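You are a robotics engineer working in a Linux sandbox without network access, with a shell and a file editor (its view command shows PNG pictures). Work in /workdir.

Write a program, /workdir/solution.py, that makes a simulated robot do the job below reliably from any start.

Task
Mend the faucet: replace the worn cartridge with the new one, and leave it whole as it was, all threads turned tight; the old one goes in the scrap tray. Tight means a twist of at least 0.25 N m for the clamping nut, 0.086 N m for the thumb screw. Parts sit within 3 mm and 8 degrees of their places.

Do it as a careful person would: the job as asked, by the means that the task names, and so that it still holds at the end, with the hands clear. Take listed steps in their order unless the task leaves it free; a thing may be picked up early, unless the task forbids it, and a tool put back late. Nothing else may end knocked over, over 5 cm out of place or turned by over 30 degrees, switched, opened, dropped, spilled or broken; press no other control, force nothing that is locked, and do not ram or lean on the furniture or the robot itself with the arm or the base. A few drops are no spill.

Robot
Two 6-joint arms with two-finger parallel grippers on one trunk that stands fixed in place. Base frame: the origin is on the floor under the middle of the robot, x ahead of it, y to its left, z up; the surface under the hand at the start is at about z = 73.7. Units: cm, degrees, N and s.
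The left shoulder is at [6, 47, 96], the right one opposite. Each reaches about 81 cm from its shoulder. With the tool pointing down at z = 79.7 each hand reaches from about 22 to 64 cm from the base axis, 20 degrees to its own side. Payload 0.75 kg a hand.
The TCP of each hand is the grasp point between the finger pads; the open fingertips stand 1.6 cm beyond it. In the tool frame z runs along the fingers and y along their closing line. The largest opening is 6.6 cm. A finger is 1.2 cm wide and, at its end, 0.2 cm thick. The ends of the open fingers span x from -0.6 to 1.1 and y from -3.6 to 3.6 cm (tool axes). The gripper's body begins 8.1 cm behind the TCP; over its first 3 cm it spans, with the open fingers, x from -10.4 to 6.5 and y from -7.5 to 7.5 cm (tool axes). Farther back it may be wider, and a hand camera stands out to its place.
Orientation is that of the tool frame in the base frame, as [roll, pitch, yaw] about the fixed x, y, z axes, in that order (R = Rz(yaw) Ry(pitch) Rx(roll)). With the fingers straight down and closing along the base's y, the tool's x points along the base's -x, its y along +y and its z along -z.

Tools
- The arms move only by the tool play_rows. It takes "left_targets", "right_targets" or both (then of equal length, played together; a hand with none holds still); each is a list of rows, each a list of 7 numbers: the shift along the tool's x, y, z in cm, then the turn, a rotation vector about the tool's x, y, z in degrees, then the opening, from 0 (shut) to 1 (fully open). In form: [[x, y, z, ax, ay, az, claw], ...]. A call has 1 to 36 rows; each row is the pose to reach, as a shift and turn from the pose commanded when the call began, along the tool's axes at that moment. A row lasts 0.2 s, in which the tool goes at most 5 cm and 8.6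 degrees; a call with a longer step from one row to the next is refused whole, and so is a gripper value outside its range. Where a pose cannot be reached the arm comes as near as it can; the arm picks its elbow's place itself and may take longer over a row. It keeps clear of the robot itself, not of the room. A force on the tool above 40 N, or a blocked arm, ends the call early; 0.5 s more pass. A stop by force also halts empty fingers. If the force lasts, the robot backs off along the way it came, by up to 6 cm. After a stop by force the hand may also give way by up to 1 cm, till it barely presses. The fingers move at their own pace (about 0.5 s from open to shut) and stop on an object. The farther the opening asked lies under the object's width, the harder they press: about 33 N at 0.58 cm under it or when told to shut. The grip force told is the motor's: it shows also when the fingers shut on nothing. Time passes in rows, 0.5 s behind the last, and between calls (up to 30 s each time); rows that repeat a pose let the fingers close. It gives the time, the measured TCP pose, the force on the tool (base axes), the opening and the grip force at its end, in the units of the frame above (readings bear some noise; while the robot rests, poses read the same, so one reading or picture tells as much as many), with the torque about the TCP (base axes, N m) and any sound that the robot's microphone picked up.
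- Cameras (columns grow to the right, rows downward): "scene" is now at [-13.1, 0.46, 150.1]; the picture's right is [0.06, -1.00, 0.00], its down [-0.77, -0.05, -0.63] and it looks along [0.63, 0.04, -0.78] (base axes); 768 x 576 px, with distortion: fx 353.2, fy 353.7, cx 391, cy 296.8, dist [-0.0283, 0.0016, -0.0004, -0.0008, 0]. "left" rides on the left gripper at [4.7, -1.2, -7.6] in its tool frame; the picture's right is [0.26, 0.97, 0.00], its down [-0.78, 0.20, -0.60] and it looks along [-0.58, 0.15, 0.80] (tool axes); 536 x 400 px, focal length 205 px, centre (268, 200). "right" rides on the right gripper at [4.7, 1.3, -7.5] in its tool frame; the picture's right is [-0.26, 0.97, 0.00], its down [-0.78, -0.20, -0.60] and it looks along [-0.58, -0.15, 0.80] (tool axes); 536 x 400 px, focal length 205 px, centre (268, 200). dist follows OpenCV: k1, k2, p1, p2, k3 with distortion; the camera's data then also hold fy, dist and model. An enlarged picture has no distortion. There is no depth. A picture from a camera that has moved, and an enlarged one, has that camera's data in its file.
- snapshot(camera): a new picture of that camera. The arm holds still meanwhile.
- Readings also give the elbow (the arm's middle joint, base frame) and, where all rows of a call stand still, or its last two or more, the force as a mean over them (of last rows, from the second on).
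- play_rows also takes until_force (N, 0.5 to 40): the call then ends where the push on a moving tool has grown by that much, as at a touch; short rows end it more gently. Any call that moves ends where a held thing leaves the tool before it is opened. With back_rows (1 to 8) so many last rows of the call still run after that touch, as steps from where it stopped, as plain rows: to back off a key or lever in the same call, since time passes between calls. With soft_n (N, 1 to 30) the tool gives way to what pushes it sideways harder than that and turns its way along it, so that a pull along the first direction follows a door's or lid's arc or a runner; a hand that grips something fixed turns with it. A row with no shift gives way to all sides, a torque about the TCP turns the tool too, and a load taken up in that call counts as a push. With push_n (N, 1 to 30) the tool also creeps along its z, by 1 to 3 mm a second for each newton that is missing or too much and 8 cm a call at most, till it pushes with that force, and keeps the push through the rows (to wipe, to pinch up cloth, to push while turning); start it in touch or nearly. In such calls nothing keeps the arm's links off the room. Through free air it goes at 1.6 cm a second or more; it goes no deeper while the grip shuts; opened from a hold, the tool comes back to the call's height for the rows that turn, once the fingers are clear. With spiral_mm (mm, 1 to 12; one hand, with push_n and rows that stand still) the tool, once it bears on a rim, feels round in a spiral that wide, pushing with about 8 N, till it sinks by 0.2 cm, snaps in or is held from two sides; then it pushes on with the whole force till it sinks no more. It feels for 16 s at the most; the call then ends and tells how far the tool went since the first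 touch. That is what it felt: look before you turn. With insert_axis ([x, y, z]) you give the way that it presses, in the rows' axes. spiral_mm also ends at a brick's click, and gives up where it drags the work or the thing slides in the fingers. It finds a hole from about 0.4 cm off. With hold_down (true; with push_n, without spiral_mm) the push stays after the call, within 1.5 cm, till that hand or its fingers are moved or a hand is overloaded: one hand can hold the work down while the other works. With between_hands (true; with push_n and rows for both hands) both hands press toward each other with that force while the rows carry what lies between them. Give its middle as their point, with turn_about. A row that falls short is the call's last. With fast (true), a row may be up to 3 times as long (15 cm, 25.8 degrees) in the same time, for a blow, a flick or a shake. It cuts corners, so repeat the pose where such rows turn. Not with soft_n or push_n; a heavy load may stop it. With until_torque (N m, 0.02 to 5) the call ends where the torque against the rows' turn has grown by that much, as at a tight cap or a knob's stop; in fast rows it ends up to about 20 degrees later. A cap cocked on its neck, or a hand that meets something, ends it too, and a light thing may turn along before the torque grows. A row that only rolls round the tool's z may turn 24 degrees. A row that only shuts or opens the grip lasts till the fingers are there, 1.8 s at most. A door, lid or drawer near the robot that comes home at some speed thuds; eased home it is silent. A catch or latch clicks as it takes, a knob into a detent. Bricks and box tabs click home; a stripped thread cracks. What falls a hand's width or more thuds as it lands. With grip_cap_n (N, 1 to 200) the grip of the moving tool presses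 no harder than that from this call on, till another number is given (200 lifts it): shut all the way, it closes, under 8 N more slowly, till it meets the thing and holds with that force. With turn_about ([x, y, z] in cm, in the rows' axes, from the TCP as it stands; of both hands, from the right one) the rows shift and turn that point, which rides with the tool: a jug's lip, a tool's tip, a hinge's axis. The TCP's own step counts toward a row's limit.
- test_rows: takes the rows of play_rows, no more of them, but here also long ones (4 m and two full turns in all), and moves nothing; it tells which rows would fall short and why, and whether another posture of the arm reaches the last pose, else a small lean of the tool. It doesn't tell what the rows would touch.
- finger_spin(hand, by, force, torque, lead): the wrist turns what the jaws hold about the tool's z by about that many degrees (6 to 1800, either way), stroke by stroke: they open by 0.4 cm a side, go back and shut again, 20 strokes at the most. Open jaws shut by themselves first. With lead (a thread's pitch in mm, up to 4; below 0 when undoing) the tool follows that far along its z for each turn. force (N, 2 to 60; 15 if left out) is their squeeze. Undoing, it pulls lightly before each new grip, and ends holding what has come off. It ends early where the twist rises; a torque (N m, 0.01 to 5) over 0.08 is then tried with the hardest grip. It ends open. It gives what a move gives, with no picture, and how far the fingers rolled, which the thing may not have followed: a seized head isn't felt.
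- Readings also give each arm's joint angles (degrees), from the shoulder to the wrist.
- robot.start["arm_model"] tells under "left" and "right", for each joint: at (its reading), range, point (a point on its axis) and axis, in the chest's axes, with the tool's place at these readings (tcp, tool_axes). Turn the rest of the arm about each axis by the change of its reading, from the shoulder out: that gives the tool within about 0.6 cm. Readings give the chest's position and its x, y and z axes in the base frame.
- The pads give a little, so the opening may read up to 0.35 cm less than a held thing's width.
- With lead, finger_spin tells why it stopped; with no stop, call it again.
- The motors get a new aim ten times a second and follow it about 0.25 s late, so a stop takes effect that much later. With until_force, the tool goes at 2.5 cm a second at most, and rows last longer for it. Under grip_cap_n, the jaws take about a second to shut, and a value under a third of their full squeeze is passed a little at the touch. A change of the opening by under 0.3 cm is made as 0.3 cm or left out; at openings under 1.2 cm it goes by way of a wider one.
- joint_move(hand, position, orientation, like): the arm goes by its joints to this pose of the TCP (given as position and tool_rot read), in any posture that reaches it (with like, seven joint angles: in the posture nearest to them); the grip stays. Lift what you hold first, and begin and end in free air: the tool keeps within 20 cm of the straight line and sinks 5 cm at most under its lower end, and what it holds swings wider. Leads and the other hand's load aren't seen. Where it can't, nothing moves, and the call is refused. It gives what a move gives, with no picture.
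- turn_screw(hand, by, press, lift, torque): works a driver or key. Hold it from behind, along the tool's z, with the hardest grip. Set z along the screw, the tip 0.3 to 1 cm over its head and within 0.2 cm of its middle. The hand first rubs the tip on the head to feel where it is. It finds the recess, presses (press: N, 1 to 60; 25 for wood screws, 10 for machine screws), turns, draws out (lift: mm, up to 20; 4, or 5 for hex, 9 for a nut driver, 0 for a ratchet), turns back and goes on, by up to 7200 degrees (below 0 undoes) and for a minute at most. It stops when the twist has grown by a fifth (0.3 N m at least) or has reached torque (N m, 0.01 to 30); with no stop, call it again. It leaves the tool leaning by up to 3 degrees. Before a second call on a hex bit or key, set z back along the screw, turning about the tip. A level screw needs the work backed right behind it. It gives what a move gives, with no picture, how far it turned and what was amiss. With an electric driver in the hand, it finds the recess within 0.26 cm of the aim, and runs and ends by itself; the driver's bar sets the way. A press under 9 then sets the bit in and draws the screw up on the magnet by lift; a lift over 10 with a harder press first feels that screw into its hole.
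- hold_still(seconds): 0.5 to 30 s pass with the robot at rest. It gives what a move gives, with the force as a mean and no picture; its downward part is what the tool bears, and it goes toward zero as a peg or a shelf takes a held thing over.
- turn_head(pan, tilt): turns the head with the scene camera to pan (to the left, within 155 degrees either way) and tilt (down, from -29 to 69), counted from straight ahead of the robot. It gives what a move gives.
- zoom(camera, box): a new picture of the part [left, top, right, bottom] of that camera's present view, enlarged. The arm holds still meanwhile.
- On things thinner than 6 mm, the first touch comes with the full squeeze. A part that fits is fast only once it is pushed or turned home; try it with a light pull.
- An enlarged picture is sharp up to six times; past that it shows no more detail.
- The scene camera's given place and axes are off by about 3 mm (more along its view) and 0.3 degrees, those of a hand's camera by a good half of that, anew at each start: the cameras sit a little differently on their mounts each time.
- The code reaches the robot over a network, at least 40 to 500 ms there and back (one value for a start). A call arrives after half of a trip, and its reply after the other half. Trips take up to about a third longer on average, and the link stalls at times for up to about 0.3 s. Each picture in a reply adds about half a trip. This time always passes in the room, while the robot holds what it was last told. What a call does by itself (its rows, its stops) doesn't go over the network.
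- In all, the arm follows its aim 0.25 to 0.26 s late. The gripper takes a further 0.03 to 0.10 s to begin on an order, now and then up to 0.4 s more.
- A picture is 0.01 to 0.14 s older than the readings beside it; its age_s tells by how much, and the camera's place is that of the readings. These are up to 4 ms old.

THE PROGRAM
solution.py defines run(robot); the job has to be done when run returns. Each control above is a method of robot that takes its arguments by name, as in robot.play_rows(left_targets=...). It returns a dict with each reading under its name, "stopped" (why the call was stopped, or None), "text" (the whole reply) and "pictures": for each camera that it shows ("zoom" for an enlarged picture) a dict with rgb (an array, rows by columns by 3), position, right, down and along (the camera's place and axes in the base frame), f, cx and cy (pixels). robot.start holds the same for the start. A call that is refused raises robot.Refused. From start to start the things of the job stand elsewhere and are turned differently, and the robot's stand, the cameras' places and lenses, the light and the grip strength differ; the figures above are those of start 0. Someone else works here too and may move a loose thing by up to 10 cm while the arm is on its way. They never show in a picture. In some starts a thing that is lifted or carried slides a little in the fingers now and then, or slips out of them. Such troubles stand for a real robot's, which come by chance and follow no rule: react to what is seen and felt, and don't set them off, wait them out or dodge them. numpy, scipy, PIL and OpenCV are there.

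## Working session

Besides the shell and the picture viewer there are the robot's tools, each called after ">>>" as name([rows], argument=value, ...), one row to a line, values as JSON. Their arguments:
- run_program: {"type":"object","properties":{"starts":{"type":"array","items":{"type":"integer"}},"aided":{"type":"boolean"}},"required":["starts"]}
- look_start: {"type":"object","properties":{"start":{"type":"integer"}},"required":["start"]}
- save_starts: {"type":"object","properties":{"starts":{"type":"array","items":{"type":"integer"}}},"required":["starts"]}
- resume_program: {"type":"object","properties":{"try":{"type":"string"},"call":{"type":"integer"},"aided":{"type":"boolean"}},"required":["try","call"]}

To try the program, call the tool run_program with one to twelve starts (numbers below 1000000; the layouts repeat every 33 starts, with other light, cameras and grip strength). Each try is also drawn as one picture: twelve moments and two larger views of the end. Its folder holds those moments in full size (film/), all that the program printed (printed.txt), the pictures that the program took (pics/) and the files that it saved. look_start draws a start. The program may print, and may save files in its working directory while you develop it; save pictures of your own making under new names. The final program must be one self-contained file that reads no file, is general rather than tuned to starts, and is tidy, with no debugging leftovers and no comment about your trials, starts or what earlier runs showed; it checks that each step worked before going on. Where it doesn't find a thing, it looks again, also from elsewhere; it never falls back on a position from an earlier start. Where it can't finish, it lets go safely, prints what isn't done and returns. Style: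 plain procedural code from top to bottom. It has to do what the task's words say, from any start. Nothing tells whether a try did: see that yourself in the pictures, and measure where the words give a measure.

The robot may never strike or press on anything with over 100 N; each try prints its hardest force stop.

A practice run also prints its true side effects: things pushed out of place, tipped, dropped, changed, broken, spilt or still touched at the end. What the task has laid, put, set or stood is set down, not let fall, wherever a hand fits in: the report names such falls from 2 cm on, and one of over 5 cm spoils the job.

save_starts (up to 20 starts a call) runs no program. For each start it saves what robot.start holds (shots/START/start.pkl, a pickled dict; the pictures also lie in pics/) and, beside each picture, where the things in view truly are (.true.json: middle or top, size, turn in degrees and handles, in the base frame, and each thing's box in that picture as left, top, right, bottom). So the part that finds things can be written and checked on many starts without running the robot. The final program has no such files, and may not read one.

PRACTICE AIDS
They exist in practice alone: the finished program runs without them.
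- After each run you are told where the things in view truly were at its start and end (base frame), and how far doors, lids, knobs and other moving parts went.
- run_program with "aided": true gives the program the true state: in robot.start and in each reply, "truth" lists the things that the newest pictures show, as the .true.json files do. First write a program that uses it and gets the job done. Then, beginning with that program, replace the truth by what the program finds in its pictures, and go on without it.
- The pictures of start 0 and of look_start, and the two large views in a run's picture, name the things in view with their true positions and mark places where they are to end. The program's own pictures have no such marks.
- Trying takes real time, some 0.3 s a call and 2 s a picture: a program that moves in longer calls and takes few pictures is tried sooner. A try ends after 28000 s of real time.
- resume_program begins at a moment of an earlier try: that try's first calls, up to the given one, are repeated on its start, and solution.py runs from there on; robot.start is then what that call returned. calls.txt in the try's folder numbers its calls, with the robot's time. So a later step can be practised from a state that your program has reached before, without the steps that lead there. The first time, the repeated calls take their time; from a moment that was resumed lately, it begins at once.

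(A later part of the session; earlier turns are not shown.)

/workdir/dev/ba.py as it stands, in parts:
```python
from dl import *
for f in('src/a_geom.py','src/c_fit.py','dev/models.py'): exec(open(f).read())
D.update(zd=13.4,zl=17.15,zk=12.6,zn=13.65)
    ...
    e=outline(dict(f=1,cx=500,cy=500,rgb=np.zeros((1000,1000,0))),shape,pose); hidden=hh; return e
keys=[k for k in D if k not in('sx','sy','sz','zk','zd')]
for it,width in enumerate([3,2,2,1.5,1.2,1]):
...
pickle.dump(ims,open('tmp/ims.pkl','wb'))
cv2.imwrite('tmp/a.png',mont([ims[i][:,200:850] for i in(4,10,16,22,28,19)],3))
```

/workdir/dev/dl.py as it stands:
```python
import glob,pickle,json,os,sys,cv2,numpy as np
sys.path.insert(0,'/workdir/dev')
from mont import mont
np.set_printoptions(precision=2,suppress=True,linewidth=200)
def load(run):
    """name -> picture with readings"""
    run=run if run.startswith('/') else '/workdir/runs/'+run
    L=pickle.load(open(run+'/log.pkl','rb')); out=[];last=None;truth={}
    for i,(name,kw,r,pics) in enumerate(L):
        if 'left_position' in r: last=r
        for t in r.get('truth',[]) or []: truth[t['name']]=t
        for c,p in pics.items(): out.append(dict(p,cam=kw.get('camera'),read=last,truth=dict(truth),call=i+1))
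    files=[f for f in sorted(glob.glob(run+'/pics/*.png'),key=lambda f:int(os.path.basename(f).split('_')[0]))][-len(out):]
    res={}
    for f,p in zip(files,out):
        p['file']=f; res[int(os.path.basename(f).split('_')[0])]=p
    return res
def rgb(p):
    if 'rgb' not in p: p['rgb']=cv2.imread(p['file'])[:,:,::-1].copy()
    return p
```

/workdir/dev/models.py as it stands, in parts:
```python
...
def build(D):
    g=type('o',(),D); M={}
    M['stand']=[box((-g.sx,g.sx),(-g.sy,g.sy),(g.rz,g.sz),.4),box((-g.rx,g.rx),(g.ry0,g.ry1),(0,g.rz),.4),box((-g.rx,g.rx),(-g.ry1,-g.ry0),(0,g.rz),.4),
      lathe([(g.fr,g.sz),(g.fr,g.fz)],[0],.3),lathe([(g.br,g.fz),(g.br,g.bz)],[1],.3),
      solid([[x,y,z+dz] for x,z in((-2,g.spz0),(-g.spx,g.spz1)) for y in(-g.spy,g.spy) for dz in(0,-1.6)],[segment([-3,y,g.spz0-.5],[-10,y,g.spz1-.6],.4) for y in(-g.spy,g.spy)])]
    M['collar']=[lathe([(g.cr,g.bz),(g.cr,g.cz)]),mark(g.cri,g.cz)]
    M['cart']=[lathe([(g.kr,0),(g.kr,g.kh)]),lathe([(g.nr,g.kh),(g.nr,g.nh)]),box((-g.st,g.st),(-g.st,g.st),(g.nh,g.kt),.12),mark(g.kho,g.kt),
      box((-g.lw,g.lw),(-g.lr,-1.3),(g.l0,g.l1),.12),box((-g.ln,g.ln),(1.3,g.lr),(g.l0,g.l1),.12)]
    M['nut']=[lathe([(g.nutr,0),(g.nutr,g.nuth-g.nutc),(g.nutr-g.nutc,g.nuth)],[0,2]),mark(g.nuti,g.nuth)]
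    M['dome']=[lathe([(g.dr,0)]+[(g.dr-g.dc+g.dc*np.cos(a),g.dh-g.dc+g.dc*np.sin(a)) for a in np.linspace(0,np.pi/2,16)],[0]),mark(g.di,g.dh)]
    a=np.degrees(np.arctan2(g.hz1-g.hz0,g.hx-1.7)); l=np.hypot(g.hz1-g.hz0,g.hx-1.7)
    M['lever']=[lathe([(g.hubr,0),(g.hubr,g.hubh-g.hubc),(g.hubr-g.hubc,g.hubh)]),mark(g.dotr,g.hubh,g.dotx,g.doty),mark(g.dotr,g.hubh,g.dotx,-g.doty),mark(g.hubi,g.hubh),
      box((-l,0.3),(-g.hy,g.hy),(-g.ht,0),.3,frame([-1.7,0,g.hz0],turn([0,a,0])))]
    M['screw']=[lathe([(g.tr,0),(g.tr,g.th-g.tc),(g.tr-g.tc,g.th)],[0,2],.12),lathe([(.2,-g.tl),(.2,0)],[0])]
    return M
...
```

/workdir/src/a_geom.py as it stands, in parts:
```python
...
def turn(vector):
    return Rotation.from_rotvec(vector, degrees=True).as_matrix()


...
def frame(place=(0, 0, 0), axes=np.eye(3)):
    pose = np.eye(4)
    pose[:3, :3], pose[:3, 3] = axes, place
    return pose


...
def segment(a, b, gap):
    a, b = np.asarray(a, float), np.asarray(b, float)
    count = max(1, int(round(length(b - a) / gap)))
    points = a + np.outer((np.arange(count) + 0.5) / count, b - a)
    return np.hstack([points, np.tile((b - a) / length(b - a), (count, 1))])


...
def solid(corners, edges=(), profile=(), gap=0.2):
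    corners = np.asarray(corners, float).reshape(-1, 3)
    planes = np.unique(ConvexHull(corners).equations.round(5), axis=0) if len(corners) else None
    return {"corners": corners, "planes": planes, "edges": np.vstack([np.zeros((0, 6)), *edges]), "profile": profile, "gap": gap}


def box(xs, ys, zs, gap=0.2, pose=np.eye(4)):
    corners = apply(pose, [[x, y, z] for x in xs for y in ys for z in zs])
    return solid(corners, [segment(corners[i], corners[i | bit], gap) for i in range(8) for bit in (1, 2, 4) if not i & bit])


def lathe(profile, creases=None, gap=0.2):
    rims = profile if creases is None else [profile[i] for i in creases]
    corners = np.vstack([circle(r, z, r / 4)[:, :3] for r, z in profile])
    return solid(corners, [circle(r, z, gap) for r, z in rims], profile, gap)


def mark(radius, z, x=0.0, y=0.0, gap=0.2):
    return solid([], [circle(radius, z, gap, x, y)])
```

View /workdir/tmp/a.png

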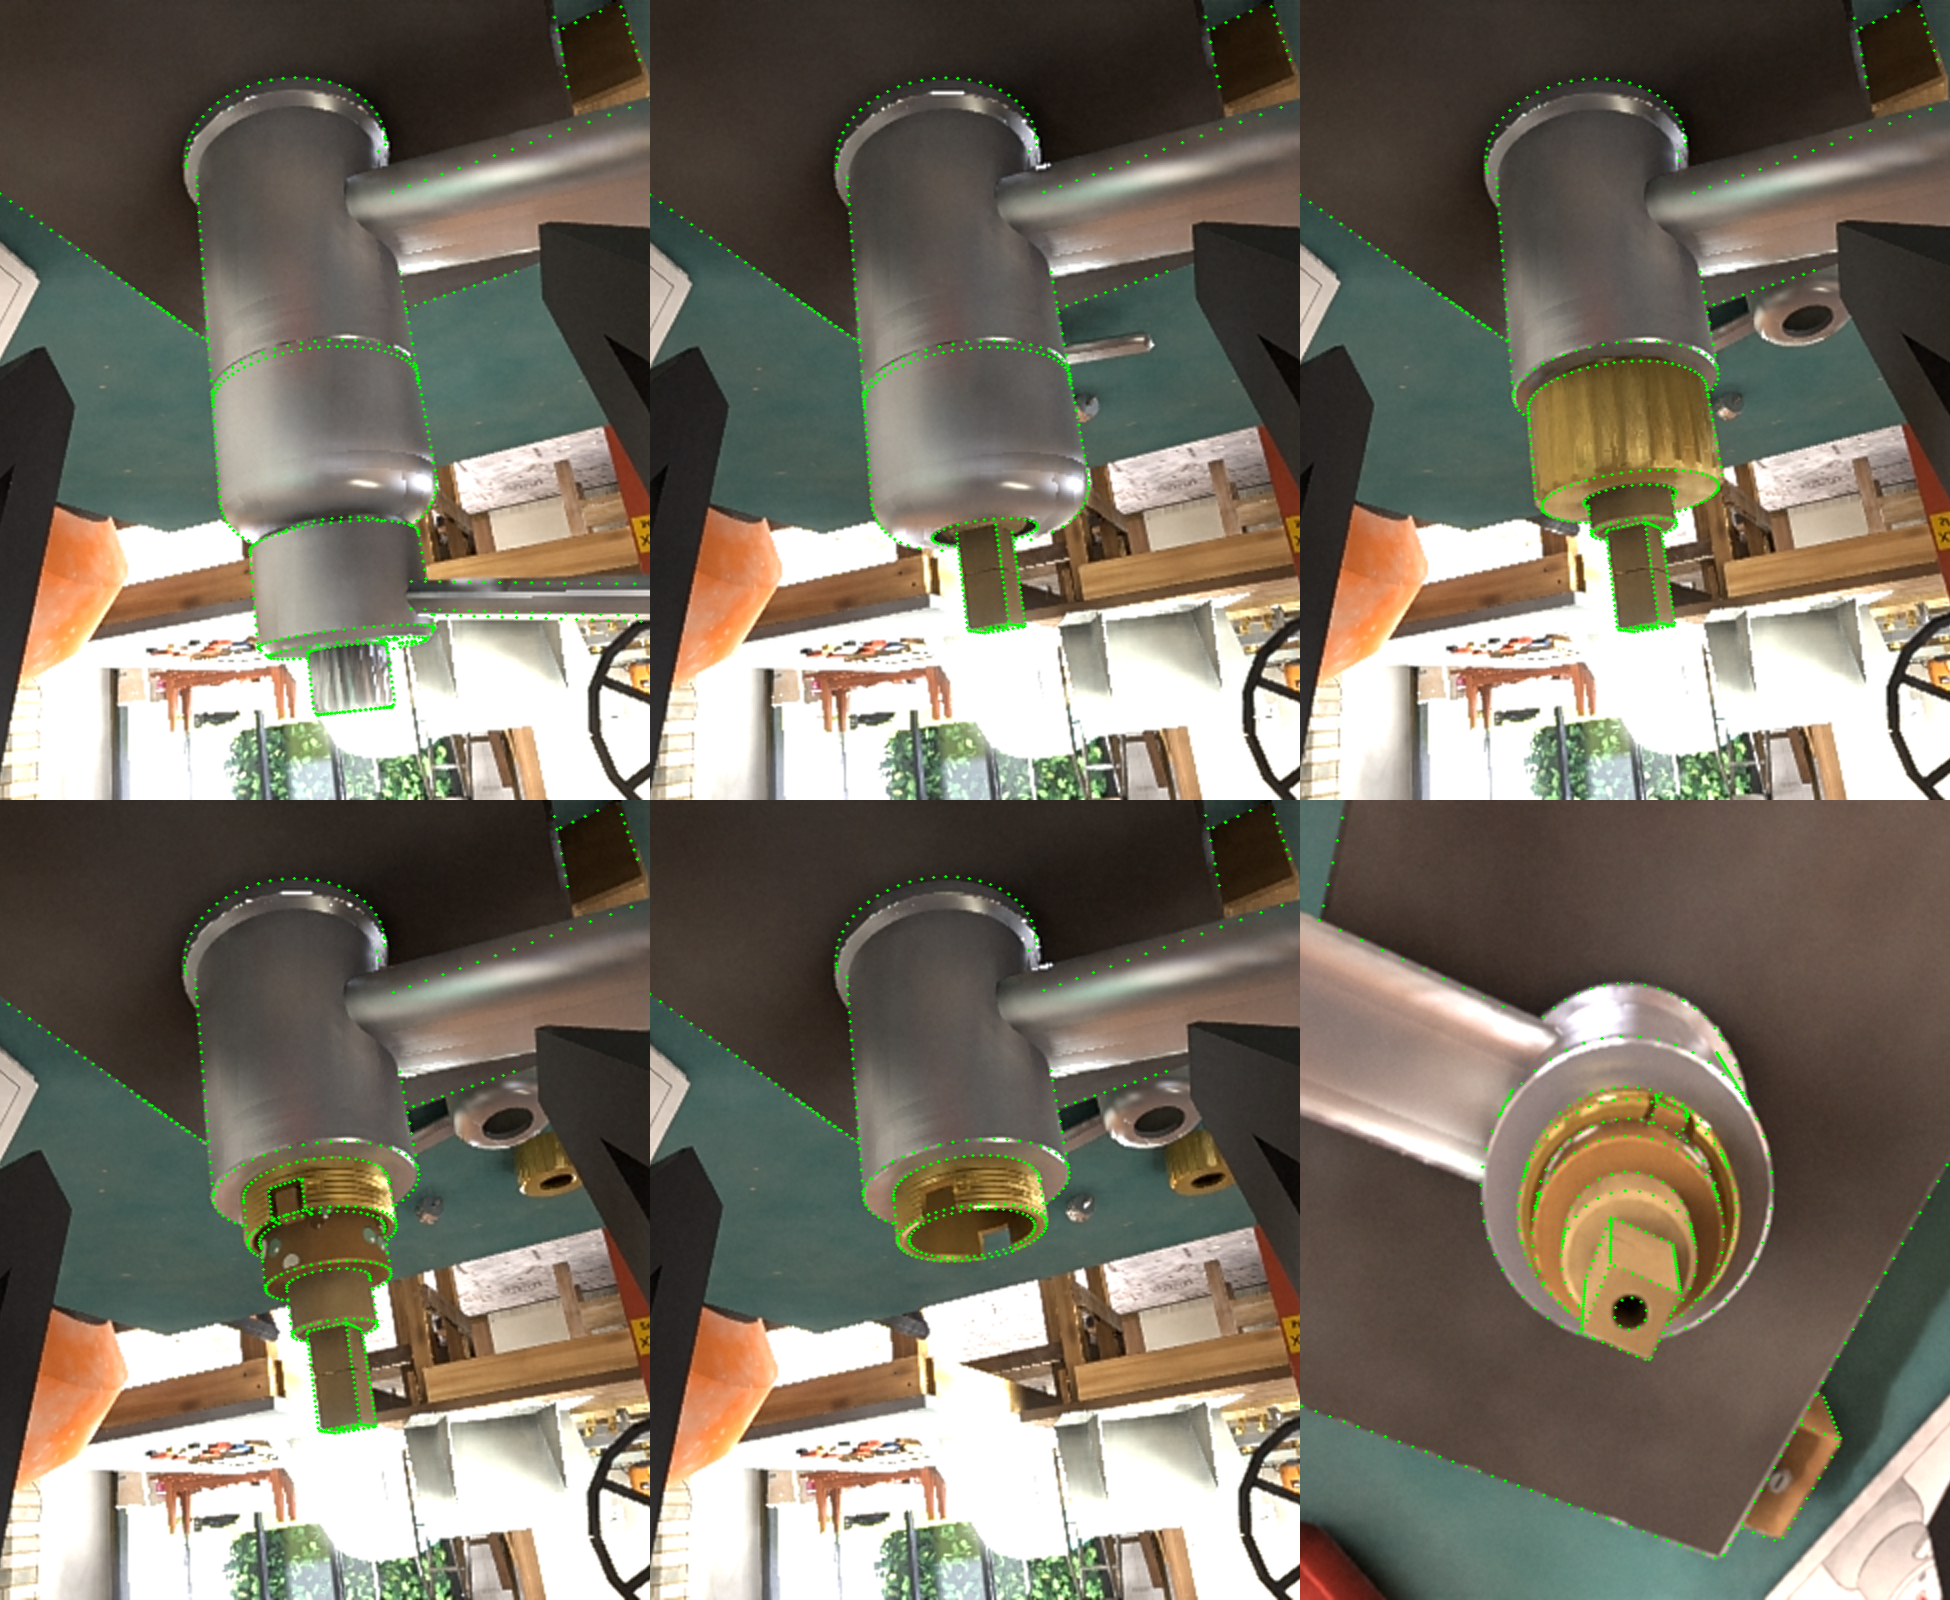

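```bash
cd /workdir && python3 - <<'E'
s=open('dev/models.py').read()
s=s.replace("lathe([(g.fr,g.sz),(g.fr,g.fz)],[0],.3),lathe([(g.br,g.fz),(g.br,g.bz)],[1],.3)","lathe([(g.fr,g.sz),(g.fr,g.fz)],[1],.3),lathe([(g.br,g.fz+.2),(g.br,g.bz)],[1],.3)")
s=s.replace("(0,g.rz)","(g.t0,g.rz)").replace("D=dict(","D=dict(t0=0.1,hcy=0.55,hcz=0.2,")
s=s.replace("box((-l,0.3),(-g.hy,g.hy),(-g.ht,0),.3,frame([-1.7,0,g.hz0],turn([0,a,0])))]",
 "solid([[x,y,z+dz] for x,z in((-1.7,g.hz0),(-g.hx,g.hz1)) for y,dz in((-g.hy,-g.hcz),(g.hy,-g.hcz),(g.hcy,0),(-g.hcy,0),(g.hcy,-.6),(-g.hcy,-.6))],[segment([-1.7,y,g.hz0+dz],[-g.hx,y,g.hz1+dz],.3) for y,dz in((-g.hy,-g.hcz),(g.hy,-g.hcz),(g.hcy,0),(-g.hcy,0))])]")
s=s.replace("mark(g.cri,g.cz)]","mark(g.cri,g.cz)]")
open('dev/models.py','w').write(s)
s=open('dev/ba.py').read()
s=s.replace("('sx','sy','sz','zk','zd')","('sx','sy','kt','zk','zd')").replace("for i in(4,10,16,22,28,19)","for i in(0,1,2,6,12,24)")
open('dev/ba.py','w').write(s)
E
SET="D.update(t0=.1,hcy=.55,hcz=.2,kt=6.6,kh=3.16,nh=4.34,l0=1.2,l1=2,sz=6.12,rz=3.58,fz=6.5,fr=2.9,bz=13.37,cz=14.58,zl=17.2,zn=13.67,hubh=2.45,dh=3.55,spz0=10.3,spz1=10.8)" python3 dev/ba.py
```

```text
t0=0.097 hcy=0.597 hcz=0.300 sz=6.128 rz=3.586 rx=9.909 ry0=6.021 ry1=10.003 scx=8.803? scr=0.403? fr=2.859 fz=6.655 br=2.567 bz=13.395 cr=1.836 cri=1.545 cz=14.558 sw=0.453? sn=0.283? slz=13.803? floor=12.603? hr=0.353? hd=0.703? kr=1.511 kh=3.166 nr=1.004 nh=4.293 st=0.491 kho=0.211 lw=0.419 ln=0.314 l0=1.245 l1=1.977 lr=1.830 nutr=2.228 nuth=2.484 nutc=0.127 nuti=1.106 dr=2.562 dh=3.610 dc=0.983 di=1.232 hubr=1.964 hubh=2.406 hubc=0.216 dotx=-1.208 doty=0.605 dotr=0.182 hubi=0.253? hy=0.915 hx=8.465? hz0=1.891 hz1=3.046? ht=0.556? tr=0.881 th=1.313 tc=0.076 tl=1.203? spy=1.579 spx=11.003? spz0=10.487 spz1=10.891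 zl=17.252 zn=13.713
0 left [0.66 0.71] [ 0.07  0.08 -0.12] [ 0.93 -0.52  1.76]
0 left [0.65 0.69] [ 0.06  0.07 -0.12] [ 0.93 -0.25  1.79]
0 left [0.64 0.66] [ 0.09  0.12 -0.14] [ 1.11 -0.59  1.79]
0 left [0.61 0.57] [-0.11  0.1  -0.27] [-0.28  0.78  0.84]
0 right [0.5  0.43] [-0.57  0.8  -0.26] [-1.29 -2.12 -1.33]
0 scene [0.68] [-0.15  0.37 -0.09] [ 0.08 -0.18 -0.26]
2 left [0.6  0.67] [ 0.12  0.09 -0.1 ] [ 0.96 -0.4   1.64]
2 left [0.6  0.65] [ 0.06  0.04 -0.14] [ 0.99 -0.21  1.81]
2 left [0.63 0.63] [ 0.11  0.16 -0.13] [ 1.02 -0.59  1.74]
2 left [0.64 0.62] [-0.06  0.05 -0.17] [0.05 1.03 0.71]
2 right [0.69 0.7 ] [-0.55  0.75 -0.54] [-0.79 -2.55 -1.17]
2 scene [0.69] [-0.19  0.37 -0.05] [ 0.11 -0.07 -0.22]
4 left [0.67 0.74] [ 0.14  0.1  -0.11] [ 0.94 -0.32  1.67]
4 left [0.67 0.71] [ 0.03 -0.   -0.11] [ 1.13 -0.24  1.8 ]
4 left [0.64 0.69] [ 0.09  0.19 -0.11] [ 0.91 -0.63  1.79]
4 left [0.64 0.63] [-0.05  0.01 -0.15] [0.15 1.13 0.76]
4 right [0.66 0.69] [-0.54  0.75 -0.51] [-0.87 -2.53 -1.17]
4 scene [0.67] [-0.21  0.37 -0.02] [ 0.08 -0.01 -0.22]
```

View /workdir/tmp/a.png

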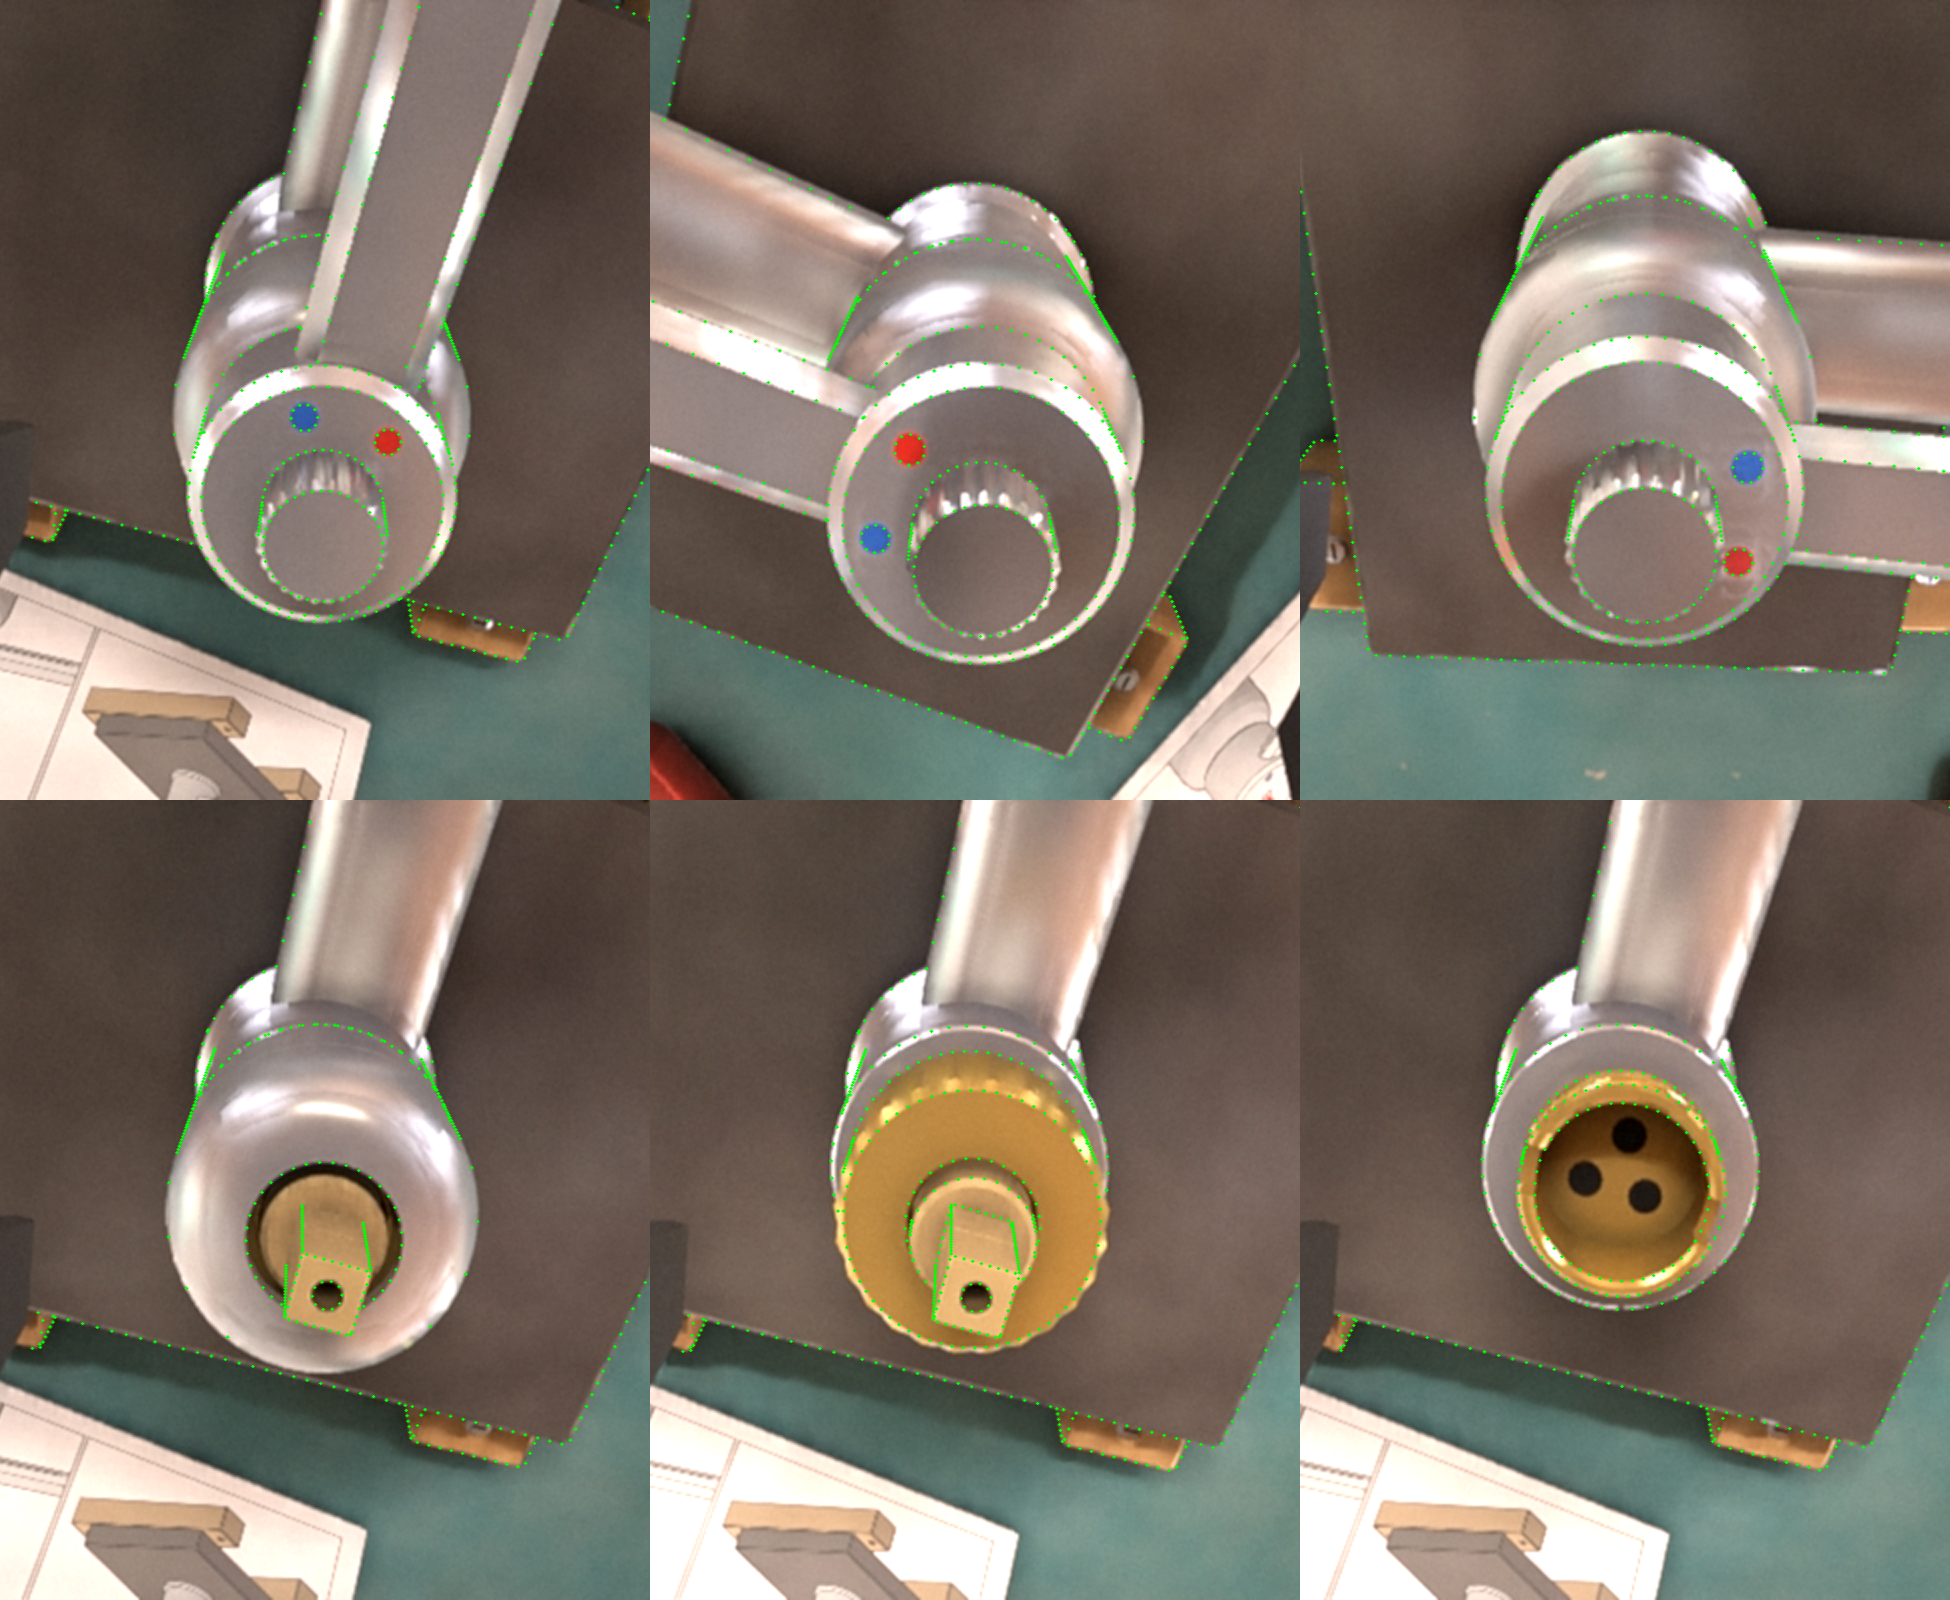

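```bash
cd /workdir && ls . src dev tmp runs && cat src/a_geom.py && cat src/c_fit.py
```

```text
.:
dev
pics
runs
shots
solution.py
src
start0
tmp

dev:
a5.py
ba.py
dl.py
e1.py
e2.py
e3.py
e4.py
e5.py
e6.py
kin.py
lib0.py
m1.py
models.py
mont.py
t1.py
truth.py
v1.py

runs:
003_start0
007_start0
008_start0
009_start0
010_start0
011_start0
012_start0
012_start1
012_start7
013_start0
014_start0
015_start0
016_start0
017_start0

src:
a_geom.py
c_fit.py

tmp:
D.json
a.png
b.png
c.png
ims.pkl
import cv2
import numpy as np
from scipy import ndimage
from scipy.spatial import ConvexHull
from scipy.spatial.transform import Rotation

UP = np.array([0.0, 0.0, 1.0])


# ---------------------------------------------------------------- geometry (cm, degrees; a pose is a 4 x 4 matrix)

def turn(vector):
    return Rotation.from_rotvec(vector, degrees=True).as_matrix()


def turn_of(matrix):
    return Rotation.from_matrix(matrix[:3, :3]).as_rotvec(degrees=True)


def frame(place=(0, 0, 0), axes=np.eye(3)):
    pose = np.eye(4)
    pose[:3, :3], pose[:3, 3] = axes, place
    return pose


def upright(place, yaw=0.0):
    return frame(place, turn([0, 0, yaw]))


def inverse(pose):
    return frame(-pose[:3, :3].T @ pose[:3, 3], pose[:3, :3].T)


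def apply(pose, points):
    return np.asarray(points, float) @ pose[:3, :3].T + pose[:3, 3]


def raised(pose, height):
    return frame(UP * height) @ pose


def yaw_of(pose):
    return float(np.degrees(np.arctan2(pose[1, 0], pose[0, 0])))


def tilt_of(pose):
    return float(np.degrees(np.arccos(np.clip(pose[2, 2], -1, 1))))


def wrap(angle, period=360.0):
    return (angle + period / 2) % period - period / 2


def length(vector):
    return float(np.linalg.norm(vector))


# ---------------------------------------------------------------- shapes: convex solids with the edges that a camera sees

def segment(a, b, gap):
    a, b = np.asarray(a, float), np.asarray(b, float)
    count = max(1, int(round(length(b - a) / gap)))
    points = a + np.outer((np.arange(count) + 0.5) / count, b - a)
    return np.hstack([points, np.tile((b - a) / length(b - a), (count, 1))])


def circle(radius, z, gap, x=0.0, y=0.0):
    a = np.linspace(0, 2 * np.pi, max(10, int(2 * np.pi * radius / gap)), endpoint=False)
    return np.column_stack([x + radius * np.cos(a), y + radius * np.sin(a), z + 0 * a, -np.sin(a), np.cos(a), 0 * a])


def solid(corners, edges=(), profile=(), gap=0.2):
    corners = np.asarray(corners, float).reshape(-1, 3)
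    planes = np.unique(ConvexHull(corners).equations.round(5), axis=0) if len(corners) else None
    return {"corners": corners, "planes": planes, "edges": np.vstack([np.zeros((0, 6)), *edges]), "profile": profile, "gap": gap}


def box(xs, ys, zs, gap=0.2, pose=np.eye(4)):
    corners = apply(pose, [[x, y, z] for x in xs for y in ys for z in zs])
    return solid(corners, [segment(corners[i], corners[i | bit], gap) for i in range(8) for bit in (1, 2, 4) if not i & bit])


def lathe(profile, creases=None, gap=0.2):
    rims = profile if creases is None else [profile[i] for i in creases]
    corners = np.vstack([circle(r, z, r / 4)[:, :3] for r, z in profile])
    return solid(corners, [circle(r, z, gap) for r, z in rims], profile, gap)


def mark(radius, z, x=0.0, y=0.0, gap=0.2):
    return solid([], [circle(radius, z, gap, x, y)])


# ---------------------------------------------------------------- fitting shapes to pictures

def camera_pose(picture):
    axes = np.column_stack([picture["right"], picture["down"], picture["along"]])
    return frame(picture["position"], Rotation.from_matrix(axes).as_matrix())


def project(picture, points):
    return points[..., :2] / np.maximum(points[..., 2:], 0.5) * picture["f"] + [picture["cx"], picture["cy"]]


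def tones(picture, blur):
    """The picture on a log scale, where contrast doesn't depend on the light."""
    if ("tones", blur) not in picture:
        picture["tones", blur] = np.log(cv2.GaussianBlur(np.asarray(picture["rgb"], np.float32), (0, 0), blur) + 25)
    return picture["tones", blur]


def sample(image, pixels):
    flat = np.asarray(pixels, np.float32).reshape(-1, 2)
    padded = np.resize(flat, (len(flat) // 1000 + 1, 1000, 2))
    values = cv2.remap(image, padded, None, cv2.INTER_LINEAR, borderMode=cv2.BORDER_REPLICATE)
    return values.reshape(-1, *image.shape[2:])[:len(flat)].reshape(*pixels.shape[:-1], *image.shape[2:])


def hidden(points, bodies):
    """Which of these points lie behind or in the bodies, given as (shape, pose); all in the camera's frame."""
    result = np.zeros(len(points), bool)
    for shape, pose in bodies:
        back = inverse(pose)
        eye, rays = back[:3, 3], points @ back[:3, :3].T
        for piece in shape:
            if piece["planes"] is not None:
                normals = piece["planes"][:, :3]
                rate = rays @ normals.T + 1e-12
                crossing = -(normals @ eye + piece["planes"][:, 3] + 0.02) / rate
                enters = np.where(rate < 0, crossing, 0).max(axis=1)
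                leaves = np.where(rate > 0, crossing, 1).min(axis=1)
                result |= np.maximum(enters, 0) < np.minimum(leaves, 1)
    return result


def outline(picture, shape, pose, covers=()):
    """The visible points on a shape's edges and silhouettes, each with its tangent, in the shape's frame."""
    eye = inverse(pose)[:3, 3]
    edges = []
    for piece in shape:
        edges.append(piece["edges"])
        for (r0, z0), (r1, z1) in zip(piece["profile"], piece["profile"][1:]):
            cosine = ((z1 - z0) * r0 + (r0 - r1) * (z0 - eye[2])) / ((z1 - z0) * np.hypot(*eye[:2]) + 1e-9)
            if abs(cosine) < 1:
                for a in np.arctan2(eye[1], eye[0]) + np.arccos(cosine) * np.array([-1, 1]):
                    c, s = np.cos(a), np.sin(a)
                    edges.append(segment([r0 * c, r0 * s, z0], [r1 * c, r1 * s, z1], piece["gap"]))
    edges = np.vstack(edges)
    points = apply(pose, edges[:, :3])
    pixels = project(picture, points)
    inside = (points[:, 2] > 1) & (pixels > 3).all(axis=1) & (pixels < np.array(picture["rgb"].shape[1::-1]) - 4).all(axis=1)
    return edges[inside & ~hidden(points, [(shape, pose), *covers])]


def edge_pixels(picture, edges, pose):
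    pixels = project(picture, apply(pose, edges[:, :3]))
    along = project(picture, apply(pose, edges[:, :3] + 0.01 * edges[:, 3:])) - pixels
    along /= np.linalg.norm(along, axis=1, keepdims=True) + 1e-12
    return pixels - 0.5, along[:, ::-1] * [1, -1]


def edge_candidates(picture, pixels, normals, reach):
    """Where along each normal the picture has an edge (pixels), and how clear it is (0 to 1)."""
    steps = np.arange(-reach - 2, reach + 3)
    lines = pixels[:, None] + normals[:, None] * steps[None, :, None]
    aside = (normals[:, ::-1] * [1, -1])[:, None]
    colours = np.exp(np.mean([sample(tones(picture, 0.8), lines + k * aside) for k in (-3, -1.5, 0, 1.5, 3)], axis=0))
    slope = np.linalg.norm(colours[:, 2:] - colours[:, :-2], axis=2)
    before, here, after = slope[:, :-2], slope[:, 1:-1], slope[:, 2:]
    peak = (here > before) & (here >= after)
    offsets = steps[2:-2] + np.where(peak, 0.5 * (before - after) / np.minimum(before - 2 * here + after, -1e-6), 0)
    contrast = (here / colours[:, 2:-2].mean(axis=2)) ** 2
    return offsets, np.where(peak, contrast / (contrast + 0.12 ** 2), 0)


def fit(picture, shape, pose, slack, covers=(), reach=8.0, pivot=(0, 0, 0), prior=None):
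    """Refine a shape's pose in the camera's frame by its edges.

    slack tells how far the pose may lie from the prior: shifts along and turns about the shape's axes at the pivot.
    Gives the pose and the share of the visible edges that the picture bears out.
    """
    prior = pose if prior is None else prior
    centre = frame(pivot)
    stiffness = 1 / np.r_[slack[:3], np.radians(slack[3:])] ** 2
    support = 0.0
    for width in np.geomspace(max(reach / 2, 1.0), 1.0, 5):
        edges = outline(picture, shape, pose, covers)
        if len(edges) < 12:
            return pose, 0.0
        anchors, normals = edge_pixels(picture, edges, pose)
        offsets, clarity = edge_candidates(picture, anchors, normals, int(2.5 * width + 1))
        rows = np.arange(len(edges))
        for _ in range(4):
            points = apply(pose, edges[:, :3])
            gaps = offsets - ((project(picture, points) - 0.5 - anchors) * normals).sum(axis=1)[:, None]
            likely = clarity * np.exp(-0.5 * (gaps / width) ** 2)
            best = likely.argmax(axis=1)
            gap, support = gaps[rows, best], float(likely[rows, best].mean())
            weight = likely[rows, best] / (2 * width) ** 2
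            pull = np.column_stack([normals, -(normals * points[:, :2]).sum(axis=1) / points[:, 2]]) * picture["f"] / points[:, 2:]
            pull = pull @ pose[:3, :3]
            jacobian = np.hstack([pull, np.cross(edges[:, :3] - pivot, pull)])
            away = inverse(prior @ centre) @ pose @ centre
            away = np.r_[away[:3, 3], np.radians(turn_of(away))]
            step = np.linalg.solve(jacobian.T * weight @ jacobian + np.diag(stiffness), jacobian.T @ (weight * gap) - stiffness * away)
            pose = pose @ centre @ frame(step[:3], turn(np.degrees(step[3:]))) @ inverse(centre)
    return pose, support


def edge_map(picture, blur):
    """How clear an edge each pixel has, for each of eight directions of its normal."""
    if ("edges", blur) not in picture:
        image = tones(picture, blur)
        dx, dy = (cv2.Sobel(image, cv2.CV_32F, i, 1 - i) * blur / 4 for i in (1, 0))
        xx, xy, yy = (dx * dx).sum(axis=2), (dx * dy).sum(axis=2), (dy * dy).sum(axis=2)
        layers = []
        for a in np.arange(8) * np.pi / 8:
            power = np.maximum((xx - yy) * np.float32(np.cos(2 * a)) + xy * np.float32(2 * np.sin(2 * a)), 0)
            layers.append(np.pad((power / (xx + yy + 0.1 ** 2))[1:-1, 1:-1] ** 2, 1))
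        picture["edges", blur] = np.array(layers)
    return picture["edges", blur]


def slide(picture, shape, poses, span, covers=(), blur=2.0):
    """Slide each pose's outline up to span pixels over the picture; gives (score, pose at its best place), best first."""
    layers = edge_map(picture, blur)
    shifts = np.arange(-int(span / blur), int(span / blur) + 1) * int(blur)
    found = []
    for pose in poses:
        edges = outline(picture, shape, pose, covers)
        if len(edges) < 12:
            continue
        pixels, normals = edge_pixels(picture, edges[::1 + len(edges) // 250], pose)
        layer = np.round(np.arctan2(normals[:, 1], normals[:, 0]) * 8 / np.pi).astype(int) % 8
        columns = np.clip(np.round(pixels[:, :1]).astype(int) + shifts, 0, layers.shape[2] - 1)
        rows = np.clip(np.round(pixels[:, 1:]).astype(int) + shifts, 0, layers.shape[1] - 1)
        scores = layers[layer[:, None, None], rows[:, :, None], columns[:, None, :]].mean(axis=0)
        row, column = np.unravel_index(scores.argmax(), scores.shape)
        middle = pixels.mean(axis=0) - [picture["cx"], picture["cy"]]
        a, b = np.r_[middle, picture["f"]], np.r_[middle + shifts[[column, row]], picture["f"]]
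        axis = np.cross(a, b)
        swing = turn(axis / (length(axis) + 1e-9) * np.degrees(np.arctan2(length(axis), a @ b)))
        found.append((float(scores.max()), frame(axes=swing) @ pose))
    return sorted(found, key=lambda item: -item[0])
```

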